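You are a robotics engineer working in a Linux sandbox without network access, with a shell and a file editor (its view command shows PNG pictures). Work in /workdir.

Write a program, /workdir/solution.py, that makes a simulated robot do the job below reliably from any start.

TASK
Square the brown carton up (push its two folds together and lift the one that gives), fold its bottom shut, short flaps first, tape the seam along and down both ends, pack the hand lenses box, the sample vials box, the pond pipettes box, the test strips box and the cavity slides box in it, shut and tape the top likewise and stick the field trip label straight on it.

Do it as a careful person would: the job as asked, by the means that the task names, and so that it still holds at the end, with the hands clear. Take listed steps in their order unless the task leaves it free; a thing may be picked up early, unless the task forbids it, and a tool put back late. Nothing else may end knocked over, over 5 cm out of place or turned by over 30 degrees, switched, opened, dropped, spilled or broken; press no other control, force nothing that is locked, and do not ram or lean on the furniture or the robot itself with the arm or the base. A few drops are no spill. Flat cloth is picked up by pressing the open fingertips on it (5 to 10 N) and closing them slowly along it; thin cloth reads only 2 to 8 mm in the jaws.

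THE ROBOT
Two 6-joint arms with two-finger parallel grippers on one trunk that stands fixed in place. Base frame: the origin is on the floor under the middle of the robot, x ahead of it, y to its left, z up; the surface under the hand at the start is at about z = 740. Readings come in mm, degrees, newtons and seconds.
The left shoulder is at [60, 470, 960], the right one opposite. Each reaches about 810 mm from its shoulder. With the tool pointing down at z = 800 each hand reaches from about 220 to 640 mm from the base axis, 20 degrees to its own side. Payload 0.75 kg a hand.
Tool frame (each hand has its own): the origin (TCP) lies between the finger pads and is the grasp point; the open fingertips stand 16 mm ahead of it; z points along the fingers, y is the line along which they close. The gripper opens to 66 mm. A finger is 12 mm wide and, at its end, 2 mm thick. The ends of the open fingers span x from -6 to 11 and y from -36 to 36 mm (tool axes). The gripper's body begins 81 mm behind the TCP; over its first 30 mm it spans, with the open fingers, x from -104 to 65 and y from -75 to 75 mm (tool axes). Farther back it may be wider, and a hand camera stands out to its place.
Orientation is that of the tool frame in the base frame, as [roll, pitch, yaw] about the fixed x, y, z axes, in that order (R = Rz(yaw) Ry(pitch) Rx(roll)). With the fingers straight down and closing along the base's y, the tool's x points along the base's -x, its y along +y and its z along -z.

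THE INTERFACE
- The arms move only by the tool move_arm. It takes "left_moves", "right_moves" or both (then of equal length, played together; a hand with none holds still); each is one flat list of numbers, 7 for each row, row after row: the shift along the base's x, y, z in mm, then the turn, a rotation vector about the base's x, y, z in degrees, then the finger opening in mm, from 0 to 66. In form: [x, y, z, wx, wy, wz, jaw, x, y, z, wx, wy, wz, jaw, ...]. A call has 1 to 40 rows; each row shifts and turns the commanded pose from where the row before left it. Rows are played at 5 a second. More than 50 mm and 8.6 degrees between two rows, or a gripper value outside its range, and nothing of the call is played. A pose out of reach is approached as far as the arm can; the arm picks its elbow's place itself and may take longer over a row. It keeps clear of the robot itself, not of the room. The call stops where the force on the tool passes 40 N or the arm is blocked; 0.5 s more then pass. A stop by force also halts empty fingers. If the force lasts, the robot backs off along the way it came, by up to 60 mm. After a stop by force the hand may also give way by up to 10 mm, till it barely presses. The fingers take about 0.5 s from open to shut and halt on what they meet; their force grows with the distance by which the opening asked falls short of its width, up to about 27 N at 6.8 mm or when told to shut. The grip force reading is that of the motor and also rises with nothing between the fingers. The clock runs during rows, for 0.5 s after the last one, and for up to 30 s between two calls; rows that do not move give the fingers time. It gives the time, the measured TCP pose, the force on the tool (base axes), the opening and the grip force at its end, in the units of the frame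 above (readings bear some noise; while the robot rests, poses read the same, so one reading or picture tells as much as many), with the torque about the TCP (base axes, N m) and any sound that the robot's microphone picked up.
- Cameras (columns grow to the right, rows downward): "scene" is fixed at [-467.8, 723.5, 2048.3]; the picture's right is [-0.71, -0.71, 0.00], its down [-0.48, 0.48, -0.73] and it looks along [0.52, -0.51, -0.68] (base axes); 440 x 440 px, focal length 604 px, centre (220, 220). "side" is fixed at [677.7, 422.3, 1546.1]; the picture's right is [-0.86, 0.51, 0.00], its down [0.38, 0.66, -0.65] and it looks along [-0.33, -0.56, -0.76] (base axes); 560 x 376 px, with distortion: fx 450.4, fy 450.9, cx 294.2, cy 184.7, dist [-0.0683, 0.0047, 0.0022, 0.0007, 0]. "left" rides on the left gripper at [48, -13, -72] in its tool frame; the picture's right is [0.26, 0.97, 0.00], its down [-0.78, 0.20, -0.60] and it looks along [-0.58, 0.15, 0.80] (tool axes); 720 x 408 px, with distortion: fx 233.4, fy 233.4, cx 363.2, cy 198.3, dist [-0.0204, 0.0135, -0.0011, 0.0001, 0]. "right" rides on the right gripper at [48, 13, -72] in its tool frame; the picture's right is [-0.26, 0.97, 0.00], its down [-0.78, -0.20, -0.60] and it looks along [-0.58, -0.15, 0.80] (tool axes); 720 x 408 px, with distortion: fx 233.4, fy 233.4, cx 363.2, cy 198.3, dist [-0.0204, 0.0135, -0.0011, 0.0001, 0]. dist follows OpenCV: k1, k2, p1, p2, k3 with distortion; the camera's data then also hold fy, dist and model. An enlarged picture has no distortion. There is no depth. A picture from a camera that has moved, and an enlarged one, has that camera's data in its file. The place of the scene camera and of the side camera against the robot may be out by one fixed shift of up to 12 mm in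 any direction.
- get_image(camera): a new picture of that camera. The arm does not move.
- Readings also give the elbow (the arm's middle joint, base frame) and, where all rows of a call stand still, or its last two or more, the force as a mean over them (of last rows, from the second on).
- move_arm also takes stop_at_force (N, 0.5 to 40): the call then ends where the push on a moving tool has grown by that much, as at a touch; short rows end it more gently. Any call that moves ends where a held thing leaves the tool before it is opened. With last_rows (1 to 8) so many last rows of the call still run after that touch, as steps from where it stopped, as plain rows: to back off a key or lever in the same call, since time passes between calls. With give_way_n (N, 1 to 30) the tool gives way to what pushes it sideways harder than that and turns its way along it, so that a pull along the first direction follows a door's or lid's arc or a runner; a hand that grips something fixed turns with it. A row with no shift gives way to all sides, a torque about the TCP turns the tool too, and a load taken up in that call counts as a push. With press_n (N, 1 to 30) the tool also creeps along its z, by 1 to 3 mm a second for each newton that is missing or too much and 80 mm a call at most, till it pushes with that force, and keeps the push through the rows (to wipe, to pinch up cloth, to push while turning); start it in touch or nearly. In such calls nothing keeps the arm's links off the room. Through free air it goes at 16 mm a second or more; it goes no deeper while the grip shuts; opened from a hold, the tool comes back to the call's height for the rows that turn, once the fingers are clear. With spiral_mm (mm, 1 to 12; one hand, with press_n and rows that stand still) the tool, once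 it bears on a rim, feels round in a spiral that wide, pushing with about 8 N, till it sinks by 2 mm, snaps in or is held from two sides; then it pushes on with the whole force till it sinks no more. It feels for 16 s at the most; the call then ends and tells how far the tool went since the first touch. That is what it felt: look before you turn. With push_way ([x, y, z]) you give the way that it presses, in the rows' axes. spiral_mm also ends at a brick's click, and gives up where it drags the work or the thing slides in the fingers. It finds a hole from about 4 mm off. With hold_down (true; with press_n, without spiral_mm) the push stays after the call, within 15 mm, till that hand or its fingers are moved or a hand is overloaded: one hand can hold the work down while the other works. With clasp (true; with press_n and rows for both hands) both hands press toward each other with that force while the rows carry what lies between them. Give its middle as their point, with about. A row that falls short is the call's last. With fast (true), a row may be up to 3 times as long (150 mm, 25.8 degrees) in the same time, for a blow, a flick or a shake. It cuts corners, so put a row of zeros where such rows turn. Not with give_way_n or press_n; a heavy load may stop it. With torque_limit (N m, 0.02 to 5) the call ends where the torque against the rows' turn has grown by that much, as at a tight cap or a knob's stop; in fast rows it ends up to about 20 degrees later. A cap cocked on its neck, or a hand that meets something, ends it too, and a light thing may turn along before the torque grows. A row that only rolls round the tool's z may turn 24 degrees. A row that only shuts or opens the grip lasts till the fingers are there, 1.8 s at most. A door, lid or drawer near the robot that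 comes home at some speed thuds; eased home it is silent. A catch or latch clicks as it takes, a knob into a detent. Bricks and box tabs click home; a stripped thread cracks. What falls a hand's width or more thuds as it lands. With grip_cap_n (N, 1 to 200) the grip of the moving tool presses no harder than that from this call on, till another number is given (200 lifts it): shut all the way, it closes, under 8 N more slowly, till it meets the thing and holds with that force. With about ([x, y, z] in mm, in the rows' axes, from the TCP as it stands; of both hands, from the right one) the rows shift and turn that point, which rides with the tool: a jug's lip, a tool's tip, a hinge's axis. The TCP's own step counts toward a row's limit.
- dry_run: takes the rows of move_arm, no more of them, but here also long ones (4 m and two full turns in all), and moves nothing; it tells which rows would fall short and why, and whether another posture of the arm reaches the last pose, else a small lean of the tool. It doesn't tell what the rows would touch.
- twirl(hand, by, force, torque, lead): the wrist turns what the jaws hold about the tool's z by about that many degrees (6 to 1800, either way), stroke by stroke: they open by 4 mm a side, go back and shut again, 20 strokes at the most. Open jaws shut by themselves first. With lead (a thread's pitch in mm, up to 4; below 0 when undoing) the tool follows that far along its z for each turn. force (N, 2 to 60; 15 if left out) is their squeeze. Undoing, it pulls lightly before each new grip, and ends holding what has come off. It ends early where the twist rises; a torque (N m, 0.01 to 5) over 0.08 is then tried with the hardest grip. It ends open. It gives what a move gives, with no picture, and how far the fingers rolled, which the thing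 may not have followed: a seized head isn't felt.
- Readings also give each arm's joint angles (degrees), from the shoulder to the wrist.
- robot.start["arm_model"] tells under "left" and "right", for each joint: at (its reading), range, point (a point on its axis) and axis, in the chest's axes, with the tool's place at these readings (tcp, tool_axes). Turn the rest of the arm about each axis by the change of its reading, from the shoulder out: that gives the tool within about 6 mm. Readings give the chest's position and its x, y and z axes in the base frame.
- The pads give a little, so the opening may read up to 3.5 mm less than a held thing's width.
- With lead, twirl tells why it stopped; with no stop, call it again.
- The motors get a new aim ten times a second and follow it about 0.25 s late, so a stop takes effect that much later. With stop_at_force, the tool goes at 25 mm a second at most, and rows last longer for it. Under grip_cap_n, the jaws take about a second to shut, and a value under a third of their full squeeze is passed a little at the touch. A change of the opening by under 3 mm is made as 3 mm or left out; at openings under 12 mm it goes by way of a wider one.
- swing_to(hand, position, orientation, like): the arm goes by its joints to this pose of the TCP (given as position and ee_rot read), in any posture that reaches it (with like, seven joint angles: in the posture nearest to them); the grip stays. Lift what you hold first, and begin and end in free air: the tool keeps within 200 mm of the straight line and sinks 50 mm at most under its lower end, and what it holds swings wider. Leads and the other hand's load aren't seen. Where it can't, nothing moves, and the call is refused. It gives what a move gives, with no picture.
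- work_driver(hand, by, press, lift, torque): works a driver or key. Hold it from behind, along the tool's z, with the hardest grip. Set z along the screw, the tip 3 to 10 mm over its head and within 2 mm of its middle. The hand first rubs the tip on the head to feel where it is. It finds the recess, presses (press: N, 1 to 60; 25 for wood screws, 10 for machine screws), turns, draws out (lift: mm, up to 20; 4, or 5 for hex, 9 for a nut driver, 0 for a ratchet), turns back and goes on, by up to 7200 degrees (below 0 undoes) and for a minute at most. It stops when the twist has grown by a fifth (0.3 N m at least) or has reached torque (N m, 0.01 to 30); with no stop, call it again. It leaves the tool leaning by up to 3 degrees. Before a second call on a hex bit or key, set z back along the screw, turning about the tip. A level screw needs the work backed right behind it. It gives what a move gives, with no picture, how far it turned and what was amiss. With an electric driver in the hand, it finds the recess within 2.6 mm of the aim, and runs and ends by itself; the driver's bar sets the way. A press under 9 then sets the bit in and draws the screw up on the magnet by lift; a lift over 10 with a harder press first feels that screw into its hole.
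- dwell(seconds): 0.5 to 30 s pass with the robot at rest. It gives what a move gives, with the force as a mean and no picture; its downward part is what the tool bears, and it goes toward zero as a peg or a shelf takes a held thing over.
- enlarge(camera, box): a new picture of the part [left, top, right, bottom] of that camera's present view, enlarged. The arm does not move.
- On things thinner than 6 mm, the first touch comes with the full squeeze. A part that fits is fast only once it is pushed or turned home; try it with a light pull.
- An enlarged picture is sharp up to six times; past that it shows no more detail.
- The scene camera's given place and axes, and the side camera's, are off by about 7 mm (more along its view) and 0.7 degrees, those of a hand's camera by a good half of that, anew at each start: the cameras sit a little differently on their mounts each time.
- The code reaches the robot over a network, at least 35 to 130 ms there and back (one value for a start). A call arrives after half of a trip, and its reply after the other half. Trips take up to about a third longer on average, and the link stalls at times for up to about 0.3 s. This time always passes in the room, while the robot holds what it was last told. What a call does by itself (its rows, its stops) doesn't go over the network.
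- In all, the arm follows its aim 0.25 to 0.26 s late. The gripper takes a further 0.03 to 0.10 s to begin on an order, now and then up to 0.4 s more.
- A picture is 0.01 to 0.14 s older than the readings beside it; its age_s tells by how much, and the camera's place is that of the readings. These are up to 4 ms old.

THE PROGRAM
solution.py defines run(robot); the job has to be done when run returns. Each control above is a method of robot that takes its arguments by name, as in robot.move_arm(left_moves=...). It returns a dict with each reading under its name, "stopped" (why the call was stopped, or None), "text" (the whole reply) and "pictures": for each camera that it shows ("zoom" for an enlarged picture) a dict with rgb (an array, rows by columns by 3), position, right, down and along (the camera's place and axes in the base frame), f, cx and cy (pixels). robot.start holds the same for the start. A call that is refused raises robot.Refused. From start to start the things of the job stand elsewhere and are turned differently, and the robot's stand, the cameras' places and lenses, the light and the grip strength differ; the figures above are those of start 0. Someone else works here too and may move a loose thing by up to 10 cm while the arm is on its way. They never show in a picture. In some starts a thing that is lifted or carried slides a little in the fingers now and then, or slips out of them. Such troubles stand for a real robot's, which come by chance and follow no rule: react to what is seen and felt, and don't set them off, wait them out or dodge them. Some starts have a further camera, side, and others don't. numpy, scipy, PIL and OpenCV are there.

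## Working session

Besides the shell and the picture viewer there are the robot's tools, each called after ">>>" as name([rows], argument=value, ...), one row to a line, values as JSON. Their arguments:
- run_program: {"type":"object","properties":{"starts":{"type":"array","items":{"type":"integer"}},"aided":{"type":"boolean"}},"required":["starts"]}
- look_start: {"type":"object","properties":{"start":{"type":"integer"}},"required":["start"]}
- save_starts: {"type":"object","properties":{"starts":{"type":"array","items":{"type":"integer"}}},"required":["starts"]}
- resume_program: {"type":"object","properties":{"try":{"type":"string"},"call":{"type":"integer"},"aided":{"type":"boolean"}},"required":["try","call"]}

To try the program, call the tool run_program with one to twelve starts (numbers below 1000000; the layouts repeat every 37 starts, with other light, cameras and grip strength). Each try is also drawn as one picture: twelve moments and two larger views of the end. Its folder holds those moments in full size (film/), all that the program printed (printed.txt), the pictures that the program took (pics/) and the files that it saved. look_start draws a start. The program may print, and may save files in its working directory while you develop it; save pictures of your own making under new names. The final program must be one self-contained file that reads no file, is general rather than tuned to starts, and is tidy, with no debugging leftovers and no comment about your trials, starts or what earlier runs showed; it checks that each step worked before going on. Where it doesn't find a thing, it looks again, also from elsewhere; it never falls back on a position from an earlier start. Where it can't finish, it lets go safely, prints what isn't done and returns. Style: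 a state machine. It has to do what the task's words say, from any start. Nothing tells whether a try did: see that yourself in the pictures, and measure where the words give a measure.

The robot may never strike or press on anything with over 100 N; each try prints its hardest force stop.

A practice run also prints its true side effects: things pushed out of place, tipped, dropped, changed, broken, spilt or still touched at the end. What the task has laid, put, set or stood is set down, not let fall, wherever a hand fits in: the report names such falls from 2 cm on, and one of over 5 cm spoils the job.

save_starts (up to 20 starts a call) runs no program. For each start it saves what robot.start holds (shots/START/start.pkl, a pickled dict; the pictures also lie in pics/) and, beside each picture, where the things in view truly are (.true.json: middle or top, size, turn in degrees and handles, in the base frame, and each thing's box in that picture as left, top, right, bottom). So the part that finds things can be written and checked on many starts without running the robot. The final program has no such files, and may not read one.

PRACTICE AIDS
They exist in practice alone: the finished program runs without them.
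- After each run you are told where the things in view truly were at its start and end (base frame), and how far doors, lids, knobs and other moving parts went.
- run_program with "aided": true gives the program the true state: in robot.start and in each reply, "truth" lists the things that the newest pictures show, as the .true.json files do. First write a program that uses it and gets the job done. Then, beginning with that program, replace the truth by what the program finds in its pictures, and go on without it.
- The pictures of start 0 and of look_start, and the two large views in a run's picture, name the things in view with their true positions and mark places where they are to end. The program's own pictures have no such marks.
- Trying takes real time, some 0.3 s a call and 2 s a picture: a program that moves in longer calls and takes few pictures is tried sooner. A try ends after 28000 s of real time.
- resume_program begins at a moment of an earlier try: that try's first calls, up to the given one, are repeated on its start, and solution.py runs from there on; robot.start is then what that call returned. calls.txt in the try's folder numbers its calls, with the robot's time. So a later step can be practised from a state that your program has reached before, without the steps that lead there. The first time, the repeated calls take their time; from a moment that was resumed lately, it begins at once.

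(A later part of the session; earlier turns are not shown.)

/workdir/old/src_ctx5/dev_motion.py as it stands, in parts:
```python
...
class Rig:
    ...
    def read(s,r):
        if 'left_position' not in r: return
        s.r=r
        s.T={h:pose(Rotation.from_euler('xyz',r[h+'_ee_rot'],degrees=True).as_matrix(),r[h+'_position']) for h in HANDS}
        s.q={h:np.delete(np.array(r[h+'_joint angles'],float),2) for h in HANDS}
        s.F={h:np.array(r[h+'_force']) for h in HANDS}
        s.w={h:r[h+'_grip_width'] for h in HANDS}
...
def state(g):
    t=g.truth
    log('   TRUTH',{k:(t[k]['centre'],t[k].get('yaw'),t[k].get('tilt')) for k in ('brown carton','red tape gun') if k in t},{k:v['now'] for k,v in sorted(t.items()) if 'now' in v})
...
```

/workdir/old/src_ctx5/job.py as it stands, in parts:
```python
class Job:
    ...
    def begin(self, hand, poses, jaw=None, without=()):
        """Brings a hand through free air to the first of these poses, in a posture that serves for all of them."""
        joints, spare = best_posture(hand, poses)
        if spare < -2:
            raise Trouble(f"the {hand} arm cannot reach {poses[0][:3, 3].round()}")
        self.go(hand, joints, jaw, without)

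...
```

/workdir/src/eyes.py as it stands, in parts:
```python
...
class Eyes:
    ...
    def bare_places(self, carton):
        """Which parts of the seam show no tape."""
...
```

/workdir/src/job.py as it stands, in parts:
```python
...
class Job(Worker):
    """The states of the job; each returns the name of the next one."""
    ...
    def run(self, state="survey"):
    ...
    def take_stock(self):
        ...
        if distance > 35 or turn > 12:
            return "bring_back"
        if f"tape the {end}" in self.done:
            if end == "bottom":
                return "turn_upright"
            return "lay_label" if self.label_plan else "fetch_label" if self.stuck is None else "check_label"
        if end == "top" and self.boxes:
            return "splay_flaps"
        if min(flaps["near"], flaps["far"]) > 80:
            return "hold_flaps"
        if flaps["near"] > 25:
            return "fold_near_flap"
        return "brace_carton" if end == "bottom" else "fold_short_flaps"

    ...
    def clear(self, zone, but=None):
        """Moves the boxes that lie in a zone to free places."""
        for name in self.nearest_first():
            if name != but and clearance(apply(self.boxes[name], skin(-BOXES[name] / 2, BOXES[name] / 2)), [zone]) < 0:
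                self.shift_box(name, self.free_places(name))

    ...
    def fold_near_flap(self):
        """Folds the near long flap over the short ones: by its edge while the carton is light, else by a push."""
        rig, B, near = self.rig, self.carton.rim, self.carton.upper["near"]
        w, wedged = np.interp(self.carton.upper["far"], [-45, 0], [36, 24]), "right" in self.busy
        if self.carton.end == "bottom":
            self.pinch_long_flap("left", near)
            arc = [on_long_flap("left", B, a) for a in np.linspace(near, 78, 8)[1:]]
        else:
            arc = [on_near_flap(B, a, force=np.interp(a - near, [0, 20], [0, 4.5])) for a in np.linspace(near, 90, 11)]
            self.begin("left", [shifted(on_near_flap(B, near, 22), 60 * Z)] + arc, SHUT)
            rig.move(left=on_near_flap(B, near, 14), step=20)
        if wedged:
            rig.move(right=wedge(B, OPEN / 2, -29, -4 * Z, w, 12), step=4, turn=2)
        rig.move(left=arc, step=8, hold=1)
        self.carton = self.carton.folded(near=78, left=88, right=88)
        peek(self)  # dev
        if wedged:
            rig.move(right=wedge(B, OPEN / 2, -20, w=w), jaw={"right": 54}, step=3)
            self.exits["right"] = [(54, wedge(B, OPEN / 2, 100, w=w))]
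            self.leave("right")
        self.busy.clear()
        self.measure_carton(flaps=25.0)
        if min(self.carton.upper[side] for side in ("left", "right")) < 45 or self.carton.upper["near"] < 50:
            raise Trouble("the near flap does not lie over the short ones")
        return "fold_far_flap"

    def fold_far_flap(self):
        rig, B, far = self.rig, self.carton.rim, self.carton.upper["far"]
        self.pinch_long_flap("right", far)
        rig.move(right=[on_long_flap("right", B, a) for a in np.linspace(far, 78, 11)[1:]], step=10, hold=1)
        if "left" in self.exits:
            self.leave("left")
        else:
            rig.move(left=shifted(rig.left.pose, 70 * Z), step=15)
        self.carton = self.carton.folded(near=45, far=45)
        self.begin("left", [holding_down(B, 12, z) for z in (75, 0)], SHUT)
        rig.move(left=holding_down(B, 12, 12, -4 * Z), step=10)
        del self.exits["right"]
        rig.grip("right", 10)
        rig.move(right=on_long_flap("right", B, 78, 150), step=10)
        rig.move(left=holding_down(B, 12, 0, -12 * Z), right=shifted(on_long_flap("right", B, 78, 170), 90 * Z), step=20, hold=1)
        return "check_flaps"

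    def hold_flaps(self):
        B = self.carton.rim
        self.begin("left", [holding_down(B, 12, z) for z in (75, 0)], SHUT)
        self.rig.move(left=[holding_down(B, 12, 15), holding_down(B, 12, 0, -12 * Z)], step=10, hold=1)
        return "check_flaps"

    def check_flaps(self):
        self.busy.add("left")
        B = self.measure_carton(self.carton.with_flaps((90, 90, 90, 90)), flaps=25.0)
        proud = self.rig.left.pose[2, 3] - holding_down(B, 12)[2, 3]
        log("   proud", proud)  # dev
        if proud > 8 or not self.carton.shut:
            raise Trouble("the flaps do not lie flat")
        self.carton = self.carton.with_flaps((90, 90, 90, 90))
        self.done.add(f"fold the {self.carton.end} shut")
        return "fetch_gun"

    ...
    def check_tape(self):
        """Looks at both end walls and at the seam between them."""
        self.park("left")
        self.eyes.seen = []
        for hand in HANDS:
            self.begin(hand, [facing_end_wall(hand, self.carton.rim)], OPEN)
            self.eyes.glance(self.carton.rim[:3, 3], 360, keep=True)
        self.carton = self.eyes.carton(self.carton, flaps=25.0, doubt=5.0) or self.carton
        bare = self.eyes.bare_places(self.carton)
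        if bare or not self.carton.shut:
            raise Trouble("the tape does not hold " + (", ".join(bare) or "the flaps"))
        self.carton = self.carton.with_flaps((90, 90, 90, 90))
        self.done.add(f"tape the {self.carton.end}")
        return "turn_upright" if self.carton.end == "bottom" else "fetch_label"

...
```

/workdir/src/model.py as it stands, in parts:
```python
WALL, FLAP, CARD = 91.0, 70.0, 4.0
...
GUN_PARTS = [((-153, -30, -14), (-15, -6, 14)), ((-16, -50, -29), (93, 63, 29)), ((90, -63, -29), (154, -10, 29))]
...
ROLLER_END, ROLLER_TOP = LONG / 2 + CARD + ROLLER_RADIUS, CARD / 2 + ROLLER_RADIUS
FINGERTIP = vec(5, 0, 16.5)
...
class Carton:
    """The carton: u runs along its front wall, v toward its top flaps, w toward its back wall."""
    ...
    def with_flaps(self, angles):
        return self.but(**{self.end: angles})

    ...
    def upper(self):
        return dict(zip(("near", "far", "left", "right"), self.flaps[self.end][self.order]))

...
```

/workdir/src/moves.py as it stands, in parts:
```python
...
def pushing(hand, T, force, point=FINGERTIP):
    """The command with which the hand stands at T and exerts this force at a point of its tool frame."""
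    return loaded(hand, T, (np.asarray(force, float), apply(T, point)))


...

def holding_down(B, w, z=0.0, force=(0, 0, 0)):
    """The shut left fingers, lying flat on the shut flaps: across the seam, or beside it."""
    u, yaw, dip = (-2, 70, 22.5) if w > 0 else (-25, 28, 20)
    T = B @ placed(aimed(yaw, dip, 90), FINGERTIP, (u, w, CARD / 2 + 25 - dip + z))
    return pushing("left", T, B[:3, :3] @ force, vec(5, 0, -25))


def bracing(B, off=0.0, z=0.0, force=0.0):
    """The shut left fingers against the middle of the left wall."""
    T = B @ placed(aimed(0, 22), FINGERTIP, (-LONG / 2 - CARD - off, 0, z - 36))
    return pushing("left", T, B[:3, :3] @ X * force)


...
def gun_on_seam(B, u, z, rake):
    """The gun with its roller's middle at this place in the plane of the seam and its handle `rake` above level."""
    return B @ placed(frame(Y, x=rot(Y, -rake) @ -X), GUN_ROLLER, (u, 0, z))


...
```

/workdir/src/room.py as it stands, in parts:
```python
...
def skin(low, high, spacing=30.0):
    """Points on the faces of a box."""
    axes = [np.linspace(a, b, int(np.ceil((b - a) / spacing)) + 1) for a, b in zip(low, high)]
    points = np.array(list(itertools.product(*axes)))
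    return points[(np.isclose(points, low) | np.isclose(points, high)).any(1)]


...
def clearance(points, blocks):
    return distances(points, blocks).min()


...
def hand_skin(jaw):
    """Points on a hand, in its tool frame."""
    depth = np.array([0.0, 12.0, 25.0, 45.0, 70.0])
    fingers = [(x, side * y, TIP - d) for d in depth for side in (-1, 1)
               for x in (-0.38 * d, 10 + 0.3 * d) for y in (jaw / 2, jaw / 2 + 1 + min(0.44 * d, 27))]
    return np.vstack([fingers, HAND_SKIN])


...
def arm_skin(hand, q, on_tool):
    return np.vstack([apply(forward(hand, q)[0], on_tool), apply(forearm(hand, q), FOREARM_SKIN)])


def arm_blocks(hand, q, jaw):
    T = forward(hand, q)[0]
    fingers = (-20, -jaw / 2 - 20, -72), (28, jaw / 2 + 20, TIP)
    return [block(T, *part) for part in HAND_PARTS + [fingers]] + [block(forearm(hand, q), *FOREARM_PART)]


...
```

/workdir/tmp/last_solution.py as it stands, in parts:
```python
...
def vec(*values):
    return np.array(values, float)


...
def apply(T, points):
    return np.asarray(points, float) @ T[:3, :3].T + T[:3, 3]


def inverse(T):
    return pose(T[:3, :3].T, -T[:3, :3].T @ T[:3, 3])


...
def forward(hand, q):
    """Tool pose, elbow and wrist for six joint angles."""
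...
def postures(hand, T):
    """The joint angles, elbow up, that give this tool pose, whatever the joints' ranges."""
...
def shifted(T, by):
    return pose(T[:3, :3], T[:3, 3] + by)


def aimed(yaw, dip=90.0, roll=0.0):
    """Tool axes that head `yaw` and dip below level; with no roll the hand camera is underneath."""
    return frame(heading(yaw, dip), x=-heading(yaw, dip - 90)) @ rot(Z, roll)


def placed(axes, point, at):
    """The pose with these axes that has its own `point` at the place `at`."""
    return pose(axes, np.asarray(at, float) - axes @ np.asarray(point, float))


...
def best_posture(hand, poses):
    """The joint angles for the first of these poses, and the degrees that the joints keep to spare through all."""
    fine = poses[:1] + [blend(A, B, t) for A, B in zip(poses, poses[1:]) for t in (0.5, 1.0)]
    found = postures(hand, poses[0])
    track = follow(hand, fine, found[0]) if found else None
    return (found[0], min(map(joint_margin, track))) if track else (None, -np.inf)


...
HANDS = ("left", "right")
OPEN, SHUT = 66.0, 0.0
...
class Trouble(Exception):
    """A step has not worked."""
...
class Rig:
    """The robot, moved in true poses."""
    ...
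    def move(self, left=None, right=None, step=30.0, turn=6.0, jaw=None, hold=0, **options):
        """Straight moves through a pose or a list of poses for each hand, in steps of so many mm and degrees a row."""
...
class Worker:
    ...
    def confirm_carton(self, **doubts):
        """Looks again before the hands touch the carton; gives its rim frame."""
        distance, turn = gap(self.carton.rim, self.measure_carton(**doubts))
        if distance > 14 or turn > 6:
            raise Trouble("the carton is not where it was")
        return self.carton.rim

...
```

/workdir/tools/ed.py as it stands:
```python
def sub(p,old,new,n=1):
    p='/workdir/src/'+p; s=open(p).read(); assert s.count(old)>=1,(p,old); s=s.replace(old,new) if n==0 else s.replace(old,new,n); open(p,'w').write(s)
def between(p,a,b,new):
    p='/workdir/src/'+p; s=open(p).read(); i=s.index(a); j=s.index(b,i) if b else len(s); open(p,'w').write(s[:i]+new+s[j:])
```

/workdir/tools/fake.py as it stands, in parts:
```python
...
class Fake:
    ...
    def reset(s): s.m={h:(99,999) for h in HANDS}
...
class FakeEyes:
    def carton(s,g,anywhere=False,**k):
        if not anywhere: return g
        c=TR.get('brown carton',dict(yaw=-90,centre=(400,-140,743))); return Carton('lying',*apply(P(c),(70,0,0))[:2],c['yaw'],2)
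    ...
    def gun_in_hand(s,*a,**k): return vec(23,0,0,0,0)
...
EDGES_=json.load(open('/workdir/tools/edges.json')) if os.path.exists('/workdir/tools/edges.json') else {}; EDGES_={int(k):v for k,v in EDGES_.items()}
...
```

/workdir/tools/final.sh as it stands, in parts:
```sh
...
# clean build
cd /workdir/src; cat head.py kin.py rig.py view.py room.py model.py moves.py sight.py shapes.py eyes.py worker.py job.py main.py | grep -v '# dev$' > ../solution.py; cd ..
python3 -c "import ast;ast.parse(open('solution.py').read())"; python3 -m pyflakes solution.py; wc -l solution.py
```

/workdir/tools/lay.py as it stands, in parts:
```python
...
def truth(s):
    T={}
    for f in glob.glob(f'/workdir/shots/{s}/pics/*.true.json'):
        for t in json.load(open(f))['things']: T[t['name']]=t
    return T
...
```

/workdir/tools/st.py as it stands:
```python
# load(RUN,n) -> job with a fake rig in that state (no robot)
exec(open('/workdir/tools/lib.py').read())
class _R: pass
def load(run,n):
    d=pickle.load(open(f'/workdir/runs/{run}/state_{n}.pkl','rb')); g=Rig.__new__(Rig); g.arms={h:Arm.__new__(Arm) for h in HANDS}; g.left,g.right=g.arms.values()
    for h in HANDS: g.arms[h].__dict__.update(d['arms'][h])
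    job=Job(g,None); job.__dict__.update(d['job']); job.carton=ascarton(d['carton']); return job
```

```bash
cd /workdir; cat src/rig.py src/room.py; cat tools/fake.py; cat tools/ed.py tools/lg.sh
```

```text
HANDS = ("left", "right")
OPEN, SHUT = 66.0, 0.0
TIP = 16.0
TABLE = 740.0
LONGEST_ROW = 47.0, 8.2
FRICTION = vec(0.14, 0.75, 0.35, 0.22, 0.2, 0.17)


class Trouble(Exception):
    """A step has not worked."""


class Arm:
    """One arm: what its motors read, and where it truly is once its offsets are known."""

    def __init__(self, hand, reply):
        self.hand = hand
        self.offsets = np.zeros(6)
        self.mount = np.eye(4)
        self.jaw = OPEN
        self.update(reply)
        self.restart()

    def update(self, reply):
        turn = Rotation.from_euler("xyz", reply[self.hand + "_ee_rot"], degrees=True).as_matrix()
        self.read = pose(turn, reply[self.hand + "_position"])
        rough = np.delete(np.array(reply[self.hand + "_joint angles"], float), 2)
        fine = nearest_posture(self.hand, self.read, rough)
        self.read_joints = fine if fine is not None and np.abs(fine - rough).max() < 0.3 else rough
        self.force = np.array(reply[self.hand + "_force"], float)
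        self.width = reply[self.hand + "_grip_width"]
        self.squeeze = reply[self.hand + "_gripper_force"]

    def restart(self):
        """Takes the place where the arm stands as its command."""
        self.lead = np.zeros(6)
        self.aim = self.read_joints.copy()
        self.sent = self.aim - sag(self.hand, self.aim)
        self.told = forward(self.hand, self.sent)[0]

    def row_to(self, q):
        """The row that takes the command to these joint angles, rounded as the robot rounds it."""
        T = forward(self.hand, q)[0]
        shift, turn = (T - self.told)[:3, 3].round(1), rotvec(T[:3, :3] @ self.told[:3, :3].T).round(2)
        self.sent, self.told = q, pose(from_rotvec(turn) @ self.told[:3, :3], self.told[:3, 3] + shift)
        return [*shift.tolist(), *turn.tolist(), self.jaw]

    @property
    def joints(self):
        return self.read_joints + self.offsets

    @property
    def pose(self):
        return forward(self.hand, self.joints)[0]

    @property
    def goal_joints(self):
        return self.aim + self.offsets

    @property
    def goal(self):
        return forward(self.hand, self.goal_joints)[0]


class Rig:
    """The robot, moved in true poses."""

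    def __init__(self, robot):
        self.robot = robot
        self.arms = {hand: Arm(hand, robot.start) for hand in HANDS}
        self.left, self.right = self.arms["left"], self.arms["right"]
        self.sounds = []

    def call(self, name, **arguments):
        try:
            reply = getattr(self.robot, name)(**arguments)
        except self.robot.Refused as refusal:
            raise Trouble(f"a call was refused: {refusal}") from None
        if "left_position" in reply:
            for arm in self.arms.values():
                arm.update(reply)
        self.sounds += re.findall("[a-z]+", str(reply.get("heard", "")))
        return reply

    def play(self, tracks, **options):
        """Plays lists of joint angles, as the motors count them."""
        arms, rows = [self.arms[hand] for hand in tracks], []
        last = np.array([arm.sent for arm in arms])
        for ends in map(np.array, zip(*tracks.values())):
            gaps = [gap(forward(hand, a)[0], forward(hand, b)[0]) for hand, a, b in zip(tracks, last, ends)]
            rows += list(np.linspace(last, ends, 2 + int(np.max(np.array(gaps) / LONGEST_ROW)))[1:])
            last = ends
        for first in range(0, len(rows), 40):
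            moves = {hand + "_moves": [] for hand in tracks}
            for row in rows[first:first + 40]:
                for arm, q in zip(arms, row):
                    moves[arm.hand + "_moves"] += arm.row_to(q)
            reply = self.call("move_arm", **moves, **options)
            why = reply["stopped"] or next((str(v) for key, v in reply.items() if "out of reach" in key), None)
            if why:
                for arm in arms:
                    arm.restart()
                raise Trouble(f"a move fell short: {why}")

    def drive(self, tracks, hold=0, **options):
        """Plays lists of true joint angles, each joint commanded ahead by what its friction costs."""
        sent = {}
        for hand, track in tracks.items():
            arm, rows = self.arms[hand], []
            last = arm.goal_joints
            for q in track + [track[-1]] * hold:
                arm.lead = np.clip(arm.lead + 2 * (q - last), -FRICTION, FRICTION)
                arm.aim, last = q - arm.offsets, q
                rows.append(arm.aim - sag(hand, q) + arm.lead)
            sent[hand] = rows
        self.play(sent, **options)

    def move(self, left=None, right=None, step=30.0, turn=6.0, jaw=None, hold=0, **options):
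        """Straight moves through a pose or a list of poses for each hand, in steps of so many mm and degrees a row."""
        paths = {hand: [p] if isinstance(p, np.ndarray) else list(p)
                 for hand, p in zip(HANDS, (left, right)) if p is not None}
        for hand, opening in (jaw or {}).items():
            self.arms[hand].jaw = float(opening)
            paths.setdefault(hand, [self.arms[hand].goal])
        tracks = {hand: [self.arms[hand].goal_joints] for hand in paths}
        at = {hand: self.arms[hand].goal for hand in paths}
        for leg in range(max(len(path) for path in paths.values())):
            to = {hand: path[min(leg, len(path) - 1)] for hand, path in paths.items()}
            gaps = np.array([gap(at[hand], to[hand]) for hand in paths]) / (step, turn)
            count = max(1, int(np.ceil(gaps.max() - 1e-6)))
            for hand, track in tracks.items():
                for k in range(1, count + 1):
                    q = nearest_posture(hand, blend(at[hand], to[hand], k / count), track[-1])
                    if q is None or np.any(q < JOINT_LOW - 3) or np.any(q > JOINT_HIGH + 3):
                        raise Trouble(f"the {hand} arm cannot reach {to[hand][:3, 3].round()}")
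                    track.append(q)
            at = to
        self.drive({hand: track[1:] for hand, track in tracks.items()}, hold, **options)

    def sweep(self, ways, hold=0):
        """Moves arms by their joints through lists of true postures."""
        tracks = {hand: [self.arms[hand].goal_joints] for hand in ways}
        for ends in zip(*ways.values()):
            count = 1.0
            for (hand, track), end in zip(tracks.items(), ends):
                poses = [forward(hand, q)[0] for q in np.linspace(track[-1], end, 13)]
                gaps = np.array([gap(A, B) for A, B in zip(poses, poses[1:])]) / (38.0, 6.5)
                count = max(count, 12 * gaps.max(), np.abs(end - track[-1]).max() / 9.0)
            for track, end in zip(tracks.values(), ends):
                track += list(np.linspace(track[-1], end, int(np.ceil(count)) + 1)[1:])
        self.drive({hand: track[1:] for hand, track in tracks.items()}, hold)

    def settle(self, *hands, tries=2, within=1.0):
        """Works off what the hands still lack of their goals."""
        for _ in range(tries):
            tracks = {}
            for hand in hands:
                arm = self.arms[hand]
                if gap(arm.pose, arm.goal)[0] > within:
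                    lack = np.clip(arm.goal_joints - arm.joints, -1.5, 1.5)
                    arm.lead = arm.lead + lack
                    tracks[hand] = [arm.sent + lack]
            if not tracks:
                return
            self.play(tracks)

    def grip(self, hand, opening, rows=3, **options):
        arm = self.arms[hand]
        arm.jaw = float(opening)
        self.play({hand: [arm.sent] * rows}, **options)
        return arm.width

    def look(self, camera, box=None):
        if box is None:
            picture = self.call("get_image", camera=camera)["pictures"][camera]
        else:
            picture = self.call("enlarge", camera=camera, box=[int(v) for v in box])["pictures"]["zoom"]
        return View(picture, self.arms.get(camera))


def block(T, low, high):
    """An obstacle: the box between two corners in the frame T."""
    low, high = np.asarray(low, float), np.asarray(high, float)
    return inverse(T @ pose(None, (low + high) / 2)), (high - low) / 2


def skin(low, high, spacing=30.0):
    """Points on the faces of a box."""
    axes = [np.linspace(a, b, int(np.ceil((b - a) / spacing)) + 1) for a, b in zip(low, high)]
    points = np.array(list(itertools.product(*axes)))
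    return points[(np.isclose(points, low) | np.isclose(points, high)).any(1)]


def distances(points, blocks):
    """The distance from each obstacle (rows) to each point; below zero inside one."""
    into, half = map(np.array, zip(*blocks))
    d = np.abs(into[:, :3, :3] @ points.T + into[:, :3, 3:]) - half[..., None]
    return np.sqrt((np.maximum(d, 0) ** 2).sum(1)) + np.minimum(d.max(1), 0)


def clearance(points, blocks):
    return distances(points, blocks).min()


HAND_PARTS = [((-35, -70, -105), (35, 70, -72)), ((35, -30, -85), (65, 30, -58)),
              ((-110, -25, -135), (-55, 25, -92)), ((-35, -35, -230), (35, 35, -105))]
HAND_SKIN = np.vstack([skin(*part, spacing=24.0) for part in HAND_PARTS])
FIXTURES = [block(np.eye(4), (-500, -1200, 0), (1200, 1200, TABLE)),
            block(np.eye(4), (-300, -700, 0), (183, 700, 842))]


def hand_skin(jaw):
    """Points on a hand, in its tool frame."""
    depth = np.array([0.0, 12.0, 25.0, 45.0, 70.0])
    fingers = [(x, side * y, TIP - d) for d in depth for side in (-1, 1)
               for x in (-0.38 * d, 10 + 0.3 * d) for y in (jaw / 2, jaw / 2 + 1 + min(0.44 * d, 27))]
    return np.vstack([fingers, HAND_SKIN])


def forearm(hand, q):
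    _, elbow, wrist = forward(hand, q)
    return pose(frame(wrist - elbow, x=np.cross(Z, wrist - SHOULDER[hand])), elbow)


FOREARM_PART = (-28, -28, -30), (28, 28, FOREARM)
FOREARM_SKIN = skin(*FOREARM_PART, spacing=60.0)


def arm_skin(hand, q, on_tool):
    return np.vstack([apply(forward(hand, q)[0], on_tool), apply(forearm(hand, q), FOREARM_SKIN)])


def arm_blocks(hand, q, jaw):
    T = forward(hand, q)[0]
    fingers = (-20, -jaw / 2 - 20, -72), (28, jaw / 2 + 20, TIP)
    return [block(T, *part) for part in HAND_PARTS + [fingers]] + [block(forearm(hand, q), *FOREARM_PART)]


def detours(hand, start, end):
    """Ways from one posture to another, the plainest first."""
    def raised(q, by):
        return np.clip(q - vec(0, by, 0, 0, 0, 0), JOINT_LOW + 20, JOINT_HIGH)

    def backed(q, back, up):
        T = forward(hand, q)[0]
        other = nearest_posture(hand, shifted(T, up * Z - back * T[:3, 2]), q)
        return other if other is not None and joint_margin(other) > 0 else q

    for back, up in ((0, 0), (0, 70), (70, 20), (110, 70)):
        a, b = backed(start, back, up), backed(end, back, up)
        yield [start, a, b, end]
        for by in (10, 22, 36):
            yield [start, a, raised((a + b) / 2, by), b, end]
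            yield [start, a, raised(a, by), raised(b, by), b, end]
        for by in (0, 15, 30):
            yield [start, a, raised(a, by), raised(PARKED[hand], by), raised(b, by), b, end]


def find_way(hand, start, end, on_tool, blocks):
    """Postures to pass through so that the arm keeps 25 mm from each obstacle, or less near an end that lies close to it."""
    def spare(q):
        return distances(arm_skin(hand, q, on_tool), blocks).min(1)

    ends = [(forward(hand, q)[0][:3, 3], spare(q) - 3) for q in (start, end)]

    def lack(q):
        """Zero with all the room that is needed, one with the least that will do."""
        at = forward(hand, q)[0][:3, 3]
        needed = np.minimum(*(np.minimum(room + 0.2 * np.linalg.norm(at - place), 25) for place, room in ends))
        return ((needed - spare(q)) / np.maximum(needed - 6, 3)).max()

    best, least = None, 1.0
    for way in detours(hand, start, end):
        way, worst = [b for a, b in zip(way, way[1:]) if np.abs(b - a).max() > 0.01] or [end], -np.inf
        steps = (q for a, b in zip([start] + way, way)
                 for q in np.linspace(a, b, 2 + int(np.abs((b - a) * (1, 1, 0.8, 0.5, 0.5, 0.25)).max() / 2))[1:])
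        for q in steps:
            worst = max(worst, lack(q))
            if worst >= least:
                break
        else:
            best, least = way, worst
        if least <= 0:
            break
    if best is None:
        raise Trouble(f"the {hand} hand has no free way")
    if least > 0: log("   tight way", hand, least)  # dev
    return best


PARKED = {"left": vec(15, -30, 115, 0, 80, 0), "right": vec(-5, -30, 115, 0, 80, 0)}
SURVEY = {"left": [(61, 41, 41, 0, 86, 1), (47, 35, 52, 4, 96, 57), (50, -2, 98, -3, 80, 41), (70, 5, 105, -45, 70, -8),
                   (54, 6, 102, -19, 44, -85), (19, 2, 96, -9, 79, -110), (29, 3, 90, -3, 91, -31), (21, 10, 98, 51, 100, 2),
                   (41, 10, 99, 23, 67, -32), (35, 28, 64, 30, 100, -11)],
          "right": [(-18, -9, 112, -1, 82, -8), (1, 2, 95, -4, 85, -59), (35, -1, 111, -37, 36, -90), (50, 10, 95, -45, 80, -45),
                    (44, -21, 140, -5, 26, 8), (37, -15, 110, -2, 81, 27), (47, 26, 63, 3, 100, 18), (47, 29, 64, 0, 87, 107),
                    (33, 14, 97, 37, 71, 70), (10, 7, 101, 50, 81, 85)]}
# offline dry run of the job with perfect tracking: fake.py START...
import sys; exec(open('/workdir/tools/lib.py').read()); sys.path.insert(0,'/workdir/tools'); from lay import truth
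V=len(sys.argv)==2; log=print if V else lambda *a,**k:0; GIVE=GIVE*0; FRICTION=FRICTION*0
class Fake:
    class Refused(Exception): pass
    def __init__(s):
        s.q={h:PARKED[h].copy() for h in HANDS}; s.T={h:forward(h,s.q[h])[0] for h in HANDS}; s.jaw={h:66 for h in HANDS}; s.t=0; s.w=2.3; s.start=s.reply(); s.reset()
    def reset(s): s.m={h:(99,999) for h in HANDS}
    def reply(s):
        r={'stopped':None,'time_s':s.t,'pictures':{}}
        for h in HANDS:
            q=s.q[h]+sag(h,s.q[h]); T=forward(h,q)[0]
            r.update({h+'_ee_rot':Rotation.from_matrix(T[:3,:3]).as_euler('xyz',degrees=True),h+'_position':T[:3,3],h+'_joint angles':np.insert(q,2,0),h+'_force':np.zeros(3),h+'_grip_width':max(s.jaw[h],s.w),h+'_gripper_force':0})
        return r
    def move_arm(s,**k):
        for h in HANDS:
            for r in np.reshape(k.get(h+'_moves',[]),(-1,7)):
                assert np.linalg.norm(r[:3])<=50 and np.linalg.norm(r[3:6])<=8.6,r
                s.T[h]=pose(from_rotvec(r[3:6])@s.T[h][:3,:3],s.T[h][:3,3]+r[:3]); s.q[h]=nearest_posture(h,s.T[h],s.q[h]); s.jaw[h]=r[6]
                s.m[h]=np.minimum(s.m[h],(joint_margin(s.q[h]),clearance(apply(s.T[h],HAND_SKIN),JOB.things('carton','gun',*[c[0] for c in JOB.carried.values()]))))
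        s.t+=.2*max(len(k.get(h+'_moves',[]))/7 for h in HANDS)+.6
        return s.reply()
P=lambda t:pose(rot(Z,t['yaw']),t['centre'])
class FakeEyes:
    def carton(s,g,anywhere=False,**k):
        if not anywhere: return g
        c=TR.get('brown carton',dict(yaw=-90,centre=(400,-140,743))); return Carton('lying',*apply(P(c),(70,0,0))[:2],c['yaw'],2)
    def box(s,name,g,hid):
        if sys._getframe(4).f_code.co_name=='turn_box':
            a=wrap(bearing('left',g[:3,3])-yaw_of(g),180); print(START,'turned',name,g[:2,3],round(a)); g=shifted(g@pose(rot(Z,a*.65)),15*heading(bearing('left',g[:3,3])))
        ROB.w=BOXES[name][1]-1; return g if g is not None else P(TR.get(name+' box',dict(yaw=0,centre=(450,400,755))))
    def level_thing(s,kind,g):
        ROB.w=22 if kind=='gun' else 0
        return g if g is not None else P(TR.get({'gun':'red tape gun','label':'field trip label'}[kind],dict(yaw=10,centre=(420,-560,769))))
    def mat(s,c): return pose(None,(EDGES_.get(START,214)+178,-200,741))
    def gun_in_hand(s,*a,**k): return vec(23,0,0,0,0)
    def label_in_hand(s,h,p): return p
    def label_at(s,L): return L if L[2,3]>825 else None
    def box_shows(s,*a): return True
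    def __getattr__(s,n): return lambda *a,**k:None
def peek(*a): pass
trace_gun=peek_label=peek_box=peek
def failed(job,state,t): print(START,'TROUBLE',state,t); raise Stop
def mark(job,state):
    if V or min(m[0] for m in ROB.m.values())<0 or min(m[1] for m in ROB.m.values())<0: print(START,getattr(job,'prev',''),{h:np.round(m) for h,m in ROB.m.items()},'t%.0f'%ROB.t)
    ROB.reset(); job.prev=state
    if not state.startswith('tape_') and state!='put_gun_back': ROB.w=2.3
EDGES_=json.load(open('/workdir/tools/edges.json')) if os.path.exists('/workdir/tools/edges.json') else {}; EDGES_={int(k):v for k,v in EDGES_.items()}
if __name__=='__main__':
    for START in map(int,sys.argv[1:]):
        TR=truth(START); ROB=Fake(); JOB=Job(Rig(ROB),FakeEyes())
        try: JOB.run()
        except Stop: pass
def sub(p,old,new,n=1):
    p='/workdir/src/'+p; s=open(p).read(); assert s.count(old)>=1,(p,old); s=s.replace(old,new) if n==0 else s.replace(old,new,n); open(p,'w').write(s)
def between(p,a,b,new):
    p='/workdir/src/'+p; s=open(p).read(); i=s.index(a); j=s.index(b,i) if b else len(s); open(p,'w').write(s[:i]+new+s[j:])
#!/bin/bash
# lg.sh RUN a b : log lines between call numbers a and b (states), without box lines
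awk -v a=${2:-0} -v b=${3:-99999} '/^==/{n=$3} n>=a && n<=b' /workdir/runs/$1/log.txt | grep -v "^   \(hand l\|sample\|pond\|test s\|cavity\|held\|pick\|put\|shows\|fixed\|gauge\)" | sed 's/np.float64//g; s/  */ /g; s/\[ /[/g; s/(the readings are.*//' | cut -c1-${W:-170}
```

```bash
cd /workdir; cat tmp/r2.py; cat tmp/r1.py; cat tools/lib.py; sed -n 1,188p src/kin.py | grep -n "^def \|^[A-Z_]* *=" ; sed -n '/^def best_posture/,/^def /p' src/kin.py
```

```text
exec(open('/workdir/tools/st.py').read())
end, top = ROLLER_END, ROLLER_TOP
def hd(B,u,w,yaw,dip,z=0,f=0):
    T = B @ placed(aimed(yaw, dip, 90), FINGERTIP, (u, w, CARD / 2 + 25 - dip + z)); return pushing("left", T, -f*Z, vec(5, 0, -25))
PATH=[(0,70,55),(-90,60,55),(-end-25,25,64),(-end-22,-20,78),(-end,-46,83),(-end,-6,78),(-91,top+8,75),(-90,top,75)]
FINE=np.vstack([skin(*p,spacing=10) for p in GUN_PARTS])
for u,w,yaw in ((-2,12,70),(-2,22,70),(-2,22,60),(-2,22,50),(10,22,60),(10,22,50),(20,22,50),(20,22,40),(30,22,40)):
    out=[]
    for stance,x,y,cy in (('bottom up',322,-162,-90),('bottom up',301,-174,-84),('bottom up',364,-182,-84),('upright',352,-158,-90),('upright',366,-175,-84),('upright',335,-150,-96)):
        B=Carton(stance,x,y,cy).rim; q,sp=best_posture('left',[hd(B,u,w,yaw,22.5,60),hd(B,u,w,yaw,22.5,0,19)]); s='%4.0f'%max(sp,-99)
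        if q is not None:
            T=hd(B,u,w,yaw,22.5); q=postures('left',T)[0]; bl=arm_blocks('left',q,0); cs=[]
            for k,st in enumerate(PATH):
                G=gun_on_seam(shifted(B,B[:3,1]*25*(k<2)),*st); qr=postures('right',G@inverse(gun_in_hand(23,0,0,3,4)))[0]
                cs.append(min(clearance(apply(G,FINE),bl),clearance(arm_skin('right',qr,hand_skin(22)),bl)))
            s+=' c%3.0f/%d x%3.0f'%(min(cs),np.argmin(cs),forward('left',q)[2][0])
        out.append(s.ljust(16))
    print(u,w,yaw,'|'.join(out))
exec(open('/workdir/tools/st.py').read())
end, top = LONG / 2 + CARD + ROLLER_RADIUS, CARD / 2 + ROLLER_RADIUS
PATH=[(190,55,62,0,0),(0,70,55,0,0),(-90,60,55,0,0),(-end-25,25,64,0,0),(-end-22,-20,78,0,0),(-end,-46,83,7,0),(-end,-4,78,7,0),(-108,17,76,4,45),(-86,top,75,10,90),(-40,top,58,10,90),(30,top,36,9,90),(85,top,14,8,90),(127,0,12,0,0),(end,-20,14,7,180),(end,-50,24,7,180),(end,-54,54,4.5,180),(end+2,-54,62,4,180),(end+60,20,70,0,0)]
for stance,xs,y in (('bottom up',(322,345,362),None),('upright',(340,352,366),-158)):
  for x in xs:
    for dy,yaw in ((0,-90),(-14,-84),(14,-96),(14,-84),(-14,-96)):
        c=Carton(stance,x,(y or -162-.2*(x-322))+dy,yaw); B=c.rim; out=[]
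        for sw in (-10,-5,0,5,10,15,20,25,30,35,40):
            hold=gun_in_hand(sw,0,0,3,4); ms=[]
            for u,z,r,p,way in PATH:
                T=carrying_gun(gun_on_seam(B,u,z,r),hold,B[:3,:3]@rot(Y,way)@X*p); q=postures('right',T)
                ms.append(joint_margin(q[0]) if q else -99)
            out.append('%3.0f/%-2d'%(min(ms),np.argmin(ms)))
        print(stance[:2],x,'%3d'%dy,yaw,*out)
import os,glob
_c=os.getcwd(); os.chdir('/tmp')
for _f in ['head','kin','rig','view','room','model','moves','sight','shapes','eyes','worker','job','dev']: exec(compile(open(f'/workdir/src/{_f}.py').read(),f'/workdir/src/{_f}.py','exec'))
os.chdir(_c)
def views(run): return [asview(pickle.load(open(f,'rb'))) for f in sorted(glob.glob(f'/workdir/runs/{run}/pics/v*.pkl'))]
def survey(run,n=36):
    d=pickle.load(open(f'/workdir/runs/{run}/state_{n}.pkl','rb')); V=[v for v in views(run) if v.n<=n and v.hand]
    for v in V: v.correct(d['arms'][v.hand]['offsets'],d['arms'][v.hand]['mount'])
    for h in HANDS:
        c=colour_cast([v for v in V if v.hand==h])
        for v in V:
            if v.hand==h: v.cast=c
    return V,d
COL={'card':(170,120,60),'tape':(255,200,120),'red':(255,0,0),'mat':(60,120,160),'hand lenses':(0,220,0),'sample vials':(255,255,0),'pond pipettes':(255,110,0),'test strips':(190,0,255),'cavity slides':(0,0,255),'robot':(0,0,0),'white':(255,255,255)}
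def classes(v):
    im=np.full(v.rgb.shape,150.)
    for k in ('card','mat','white','robot','pond pipettes','tape','red','hand lenses','sample vials','test strips','cavity slides'):
        a=paint(v,k)[...,None]; im=im*(1-a)+a*COL[k]
    return im.astype('uint8')
def overlay(v,parts,reach=4,spacing=7,crop=True,size=400):
    k=2; im=cv2.resize(v.rgb,None,fx=k,fy=k,interpolation=cv2.INTER_CUBIC); allp=[]
    for name,own,hid in parts:
        _,_,P,out=outline(v,own,hid,spacing)
        if len(P)<3: continue
        off,found,cov,g=find_edges(v,name,P,out,reach); px=(v.project(P)+.5)*k-.5; allp.append(px)
        for p,o,f,c in zip(px,off,found,cov): cv2.circle(im,(int(round(p[0])),int(round(p[1]))),2,(0,255,255) if f and abs(o)<2.2 else (255,255,0) if f else (90,90,255) if c else (255,0,255),-1)
    if not allp: return None
    if crop:
        a=np.vstack(allp); c=(a.min(0)+a.max(0))/2; r=int(np.ptp(a,axis=0).max()/2+30)
        im=cv2.resize(cv2.getRectSubPix(im,(2*r,2*r),tuple(map(float,c))),(size,size),interpolation=cv2.INTER_AREA)
    return im
def sheet(ims,cols,out='/workdir/tmp/a.png'):
    ims=[i for i in ims if i is not None]
    while len(ims)%cols: ims.append(ims[0]*0)
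    cv2.imwrite(out,np.vstack([np.hstack(ims[i:i+cols]) for i in range(0,len(ims),cols)])[...,::-1])
5:SIDE = {"left": -1.0, "right": 1.0}
6:SHOULDER = {"left": np.array([60.0, 470.0, 960.0]), "right": np.array([60.0, -470.0, 960.0])}
8:JOINT_LOW = np.array([-175.0, -104.0, 2.0, -175.0, -105.0, -175.0])
9:JOINT_HIGH = np.array([175.0, 70.0, 178.0, 175.0, 126.0, 175.0])
12:def vec(*values):
16:def unit(v):
20:def rot(axis, degrees):
24:def rotvec(matrix):
28:def from_rotvec(degrees):
32:def pose(matrix=None, position=(0, 0, 0)):
40:def apply(T, points):
44:def inverse(T):
48:def frame(z, x=None, y=None):
57:def heading(yaw, dip=0.0):
62:def wrap(degrees, period=360.0):
66:def forward(hand, q):
77:def postures(hand, T):
99:def joint_margin(q):
103:def nearest_posture(hand, T, like):
109:def blend(A, B, t):
114:def gap(A, B):
119:def shifted(T, by):
123:def aimed(yaw, dip=90.0, roll=0.0):
128:def placed(axes, point, at):
133:def yaw_of(T):
137:def bearing(hand, point):
143:def follow(hand, poses, q):
154:def best_posture(hand, poses):
162:def sag(hand, q):
177:GIVE = vec(0.72, 0.21, 0.18, 0.7, 0.3, 1.0)
180:def loaded(hand, T, *pushes):
def best_posture(hand, poses):
    """The joint angles for the first of these poses, and the degrees that the joints keep to spare through all."""
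    fine = poses[:1] + [blend(A, B, t) for A, B in zip(poses, poses[1:]) for t in (0.5, 1.0)]
    found = postures(hand, poses[0])
    track = follow(hand, fine, found[0]) if found else None
    return (found[0], min(map(joint_margin, track))) if track else (None, -np.inf)


def sag(hand, q):
```

```bash
cd /workdir; time python3 tools/fake.py 16 2>&1 | grep -v "^   " | cut -c1-150
```

```text
16  {'left': array([ 99, 999]), 'right': array([ 99, 999])} t0
16 survey {'left': array([ 14., 172.]), 'right': array([ 20., 128.])} t40
16 turned pond pipettes [648.  90.] -79
16 clear_site {'left': array([ 4., 22.]), 'right': array([ 99, 999])} t112
16 drag_carton {'left': array([ 99, 999]), 'right': array([27., 65.])} t123
16 open_carton {'left': array([17., 42.]), 'right': array([29., 55.])} t153
16 stand_bottom_up {'left': array([24., 25.]), 'right': array([30., 33.])} t171
16 brace_carton {'left': array([ 99, 999]), 'right': array([27., 86.])} t189
16 fold_short_flaps {'left': array([24., 37.]), 'right': array([ 39., 155.])} t210
16 fold_near_flap {'left': array([30., 58.]), 'right': array([ 35., 162.])} t229
16 fold_far_flap {'left': array([14., 60.]), 'right': array([33., 87.])} t266
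16 check_flaps {'left': array([ 99, 999]), 'right': array([ 99, 999])} t266
16 fetch_gun {'left': array([ 99, 999]), 'right': array([26., 92.])} t287
16 tape_left_wall {'left': array([14., 62.]), 'right': array([ 28., 287.])} t315
16 put_gun_back {'left': array([ 99, 999]), 'right': array([26., 94.])} t380
16 check_tape {'left': array([ 33., 134.]), 'right': array([ 48., 142.])} t394
16 turn_upright {'left': array([19., 19.]), 'right': array([ 5., 17.])} t428
16 splay_flaps {'left': array([19., 44.]), 'right': array([13., 82.])} t460
16 pack_boxes {'left': array([27., 21.]), 'right': array([ 9., 23.])} t513
16 pack_boxes {'left': array([28., 22.]), 'right': array([ 9., 25.])} t562
16 pack_boxes {'left': array([21., 19.]), 'right': array([ 9., 21.])} t618
16 pack_boxes {'left': array([28., 18.]), 'right': array([ 8., 20.])} t668
16 pack_boxes {'left': array([12., 17.]), 'right': array([ 8., 18.])} t722
16 pack_boxes {'left': array([ 99, 999]), 'right': array([ 46., 200.])} t725
16 fold_short_flaps {'left': array([24., 87.]), 'right': array([ 37., 138.])} t747
16 fold_near_flap {'left': array([13., 48.]), 'right': array([ 34., 122.])} t762
16 fold_far_flap {'left': array([ 7., 38.]), 'right': array([27., 37.])} t793
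16 check_flaps {'left': array([ 99, 999]), 'right': array([ 99, 999])} t793
16 fetch_gun {'left': array([ 99, 999]), 'right': array([26., 92.])} t813
16 tape_left_wall {'left': array([ 99, 999]), 'right': array([ 38., 227.])} t841
16 put_gun_back {'left': array([ 99, 999]), 'right': array([26., 94.])} t906
16 check_tape {'left': array([ 29., 112.]), 'right': array([ 48., 136.])} t920
16 fetch_label {'left': array([ 32., 153.]), 'right': array([12., 74.])} t942
16 lay_label {'left': array([ 19., 144.]), 'right': array([ 32., 134.])} t959
16 press_label {'left': array([16., 96.]), 'right': array([  6., 108.])} t997
The job is done.
real	0m9.201s
user	0m8.815s
sys	0m0.148s
```

```bash
cd /workdir; cat > tmp/e1.py <<'EOF'
exec(open('/workdir/tools/ed.py').read())
between('moves.py','def holding_down(','def bracing(','''def holding_down(B, w, z=0.0, force=(0, 0, 0)):
    """The shut left fingers, lying flat on the shut flaps: across the seam as squarely as the arm can, or beside it."""
    def lying(u, w, yaw, dip):
        return B @ placed(aimed(yaw, dip, 90), FINGERTIP, (u, w, CARD / 2 + 25 - dip))

    yaw = next((yaw for yaw in range(70, 50, -1) if best_posture("left", [lying(-2, 24, yaw, 22.5)])[1] > 8), 50)
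    T = lying(-2, w, yaw, 22.5) if w > 0 else lying(-25, w, 28, 20)
    return pushing("left", shifted(T, z * Z), B[:3, :3] @ force, vec(5, 0, -25))


''')
between('job.py','    def hold_flaps(self):','    def check_flaps(self):','''    def hold_flaps(self):
        """Presses both long flaps down where they have sprung up."""
        B = self.carton.rim
        self.begin("left", [holding_down(B, 24, z) for z in (60, 25)], SHUT)
        B = self.confirm_carton(flaps=0.0)
        self.rig.move(left=[holding_down(B, 24, 25), holding_down(B, 12, 10), holding_down(B, 12, 0, -12 * Z)], step=10, hold=1)
        return "check_flaps"

''')
sub('job.py','self.begin("left", [holding_down(B, 12, z) for z in (75, 0)], SHUT)','self.begin("left", [holding_down(B, 12, z) for z in (65, 0)], SHUT)')
sub('job.py','''        if proud > 8 or not self.carton.shut:
            raise Trouble("the flaps do not lie flat")''','''        if proud > 8 or self.carton.upper["far"] < 65:
            self.done.discard(f"fold the {self.carton.end} shut")
            raise Trouble("the flaps do not lie flat")''')
sub('job.py','''        if min(self.carton.upper[side] for side in ("left", "right")) < 45 or self.carton.upper["near"] < 50:''','''        if self.carton.upper["near"] < 50:''')
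sub('job.py','''        if min(flaps["near"], flaps["far"]) > 80:
''','''        if f"fold the {end} shut" in self.done or min(flaps["near"], flaps["far"]) > 35:
''')
sub('job.py','''        self.carton = self.eyes.carton(self.carton, flaps=25.0, doubt=5.0) or self.carton
        bare = self.eyes.bare_places(self.carton)
        if bare or not self.carton.shut:
            raise Trouble("the tape does not hold " + (", ".join(bare) or "the flaps"))
        self.carton = self.carton.with_flaps((90, 90, 90, 90))
''','''        self.carton = self.eyes.carton(self.carton, flaps=0.0, doubt=5.0) or self.carton
        bare = self.eyes.bare_places(self.carton)
        if bare:
            raise Trouble("there is no tape on " + ", ".join(bare))
''')
sub('model.py','''    @property
    def shut(self):
        return min(self.upper["near"], self.upper["far"]) > 60

''','')
EOF
python3 tmp/e1.py; grep -n "\.shut" src/*.py; cat tools/edges.json
for dy in 0 8 15; do sed "s/y=-158.0 if stance == \"upright\" else -162 -/y=-158.0+$dy if stance == \"upright\" else -162+$dy -/" src/job.py > /tmp/job_$dy.py; done; cat tools/fakes.sh
```

```text
#!/bin/bash
cd /workdir; A=(${@:-$(seq 0 36)}); n=$((${#A[@]}/2))
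(python3 tools/fake.py ${A[@]:0:$n} > tmp/f1.txt 2>&1 & python3 tools/fake.py ${A[@]:$n} > tmp/f2.txt 2>&1; wait); cat tmp/f1.txt tmp/f2.txt | grep -E "^[0-9 ]|Error" | cut -c1-170; cat tmp/f1.txt tmp/f2.txt | grep -c "job is done"cat: tools/edges.json: No such file or directory
```

```bash
cd /workdir; cat > tmp/r3.py <<'EOF'
import sys; a=sys.argv[1:]; sys.argv=['x','1','2']; __name__='x'
exec(open('/workdir/tools/fake.py').read())
site0=Job.site; M={}
def mark(job,state):
    k=getattr(job,'prev','')+('T' if job.carton and job.carton.stance=='upright' else ''); m=M.setdefault(k,[99,99])
    for i,h in enumerate(HANDS): m[i]=min(m[i],ROB.m[h][0])
    ROB.reset(); job.prev=state
    if not state.startswith('tape_') and state!='put_gun_back': ROB.w=2.3
for edge in (200,270):
  for dy in map(float,a):
    def site(s,stance):
        d=site0(s,stance); d['y']+=dy*(stance!='lying'); return d
    Job.site=site; M.clear(); START=8; EDGES_[8]=edge
    TR=truth(START); ROB=Fake(); JOB=Job(Rig(ROB),FakeEyes())
    try: JOB.run()
    except Stop: pass
    print(edge,dy,' '.join(f'{k[:12]}{k[-1]}:{m[0]:.0f}/{m[1]:.0f}' for k,m in M.items() if min(m)<16))
EOF
(python3 tmp/r3.py 0 8 > tmp/o1.txt 2>&1 & python3 tmp/r3.py 15 22 > tmp/o2.txt 2>&1; wait); cat tmp/o1.txt tmp/o2.txt
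```

```text
The job is done.
200 0.0 surveyy:14/20 clear_sitee:4/99 fold_far_flap:14/33 tape_left_wal:14/28 tape_seamm:12/36 tape_right_wl:13/25 turn_uprightT:19/5 splay_flapsTT:19/13 pack_boxesTT:22/8 fold_near_flT:13/34 fold_far_flaT:10/27 tape_seamTT:10/36 fetch_labelTT:32/16 press_labelTT:16/6
The job is done.
200 8.0 surveyy:14/20 clear_sitee:4/99 tape_seamm:12/38 tape_right_wl:13/25 turn_uprightT:18/5 splay_flapsTT:19/13 pack_boxesTT:22/8 fold_near_flT:11/33 fold_far_flaT:10/27 tape_seamTT:10/35 fetch_labelTT:32/16 press_labelTT:15/6
The job is done.
270 0.0 surveyy:14/20 clear_sitee:4/99 fold_far_flap:9/33 tape_left_wal:10/24 tape_seamm:8/40 tape_right_wl:9/26 turn_uprightT:20/6 splay_flapsTT:20/14 pack_boxesTT:26/5 fold_near_flT:13/33 fold_far_flaT:10/26 tape_seamTT:10/37 fetch_labelTT:33/16 press_labelTT:16/6
The job is done.
270 8.0 surveyy:14/20 clear_sitee:4/99 brace_cartonn:99/15 fold_far_flap:12/32 tape_left_wal:12/21 tape_seamm:8/41 tape_right_wl:9/27 turn_uprightT:20/6 splay_flapsTT:20/13 pack_boxesTT:26/3 fold_near_flT:11/32 fold_far_flaT:10/26 tape_seamTT:10/37 fetch_labelTT:33/16 press_labelTT:16/6
The job is done.
200 15.0 surveyy:14/20 clear_sitee:4/99 tape_seamm:13/37 tape_right_wl:14/26 turn_uprightT:18/5 splay_flapsTT:19/13 pack_boxesTT:22/8 fold_near_flT:9/32 fold_far_flaT:10/27 tape_seamTT:10/35 fetch_labelTT:32/16 press_labelTT:14/6
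The job is done.
200 22.0 surveyy:14/20 clear_sitee:4/99 tape_seamm:13/36 tape_right_wl:14/27 turn_uprightT:18/5 splay_flapsTT:18/13 pack_boxesTT:22/3 fold_near_flT:7/31 fold_far_flaT:10/27 tape_seamTT:10/34 fetch_labelTT:32/16 press_labelTT:14/6
pack_boxes: no hand gets at the hand lenses box
8 TROUBLE pack_boxes no hand gets at the hand lenses box
270 15.0 surveyy:14/20 clear_sitee:4/99 brace_cartonn:99/11 fold_far_flap:14/31 tape_left_wal:14/17 tape_seamm:9/42 tape_right_wl:10/28 turn_uprightT:19/6 splay_flapsTT:19/13
pack_boxes: no hand gets at the hand lenses box
8 TROUBLE pack_boxes no hand gets at the hand lenses box
270 22.0 surveyy:14/20 clear_sitee:4/99 brace_cartonn:99/7 tape_left_wal:16/14 tape_seamm:10/41 tape_right_wl:11/29 turn_uprightT:19/6 splay_flapsTT:19/13
```

```bash
cd /workdir; cat > tmp/r4.py <<'EOF'
exec(open('/workdir/tools/st.py').read())
end, top = ROLLER_END, ROLLER_TOP
PATH=[(0,70,55),(-90,60,55),(-end-25,25,64),(-end-22,-20,78),(-end,-46,83),(-end,-6,78),(-91,top+8,75),(-90,top,75)]
FINE=np.vstack([skin(*p,spacing=10) for p in GUN_PARTS])
for stance,x,y,cy in (('bottom up',322,-162,-90),('bottom up',301,-174,-84),('bottom up',364,-182,-84),('upright',352,-158,-90),('upright',352,-152,-90),('upright',352,-158,-94),('upright',366,-175,-84),('upright',335,-150,-96),('upright',380,-180,-80)):
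    B=Carton(stance,x,y,cy).rim; T=holding_down(B,12); q,sp=best_posture('left',[holding_down(B,24,60),holding_down(B,24,25),holding_down(B,12,0,-19*Z)]); s='%4.0f'%max(sp,-99)
    yaw=np.degrees(np.arctan2(*(B[:3,:3].T@T[:3,2])[1::-1]))
    q=postures('left',T)[0]; bl=arm_blocks('left',q,0); cs=[]
    for k,st in enumerate(PATH):
        G=gun_on_seam(shifted(B,B[:3,1]*25*(k<2)),*st); qr=postures('right',G@inverse(gun_in_hand(23,0,0,3,4)))[0]
        cs.append(min(clearance(apply(G,FINE),bl),clearance(arm_skin('right',qr,hand_skin(22)),bl)))
    print(stance,x,y,cy,'yaw %.0f'%yaw,s,np.round(cs),'wrist',forward('left',q)[2].round())
EOF
python3 tmp/r4.py
```

```text
bottom up 322 -162 -90 yaw 70   10 [20. 17. 29. 37. 21. 16. -2. -4.] wrist [145. -96. 991.]
bottom up 301 -174 -84 yaw 66    6 [20. 12. 24. 31. 15. 11. -7. -8.] wrist [ 121. -114.  991.]
bottom up 364 -182 -84 yaw 59    7 [ 20.   3.  15.  20.   6.   1. -13. -12.] wrist [192. -99. 991.]
upright 352 -158 -90 yaw 65    7 [20. 10. 22. 30. 14. 10. -8. -9.] wrist [181. -76. 921.]
upright 352 -152 -90 yaw 67    7 [20. 13. 25. 33. 17. 12. -5. -7.] wrist [178. -77. 921.]
upright 352 -158 -94 yaw 69    7 [20. 15. 28. 36. 20. 15. -3. -5.] wrist [181. -77. 921.]
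upright 366 -175 -84 yaw 53    6 [ 21.  -1.  11.  10.   3.  -5. -12. -12.] wrist [204. -73. 921.]
upright 335 -150 -96 yaw 70   10 [20. 17. 29. 37. 21. 16. -2. -4.] wrist [165. -66. 921.]
upright 380 -180 -80 yaw 50    3 [ 21.  -4.  11.   8.   1.  -7.  -9. -11.] wrist [216. -80. 921.]
```

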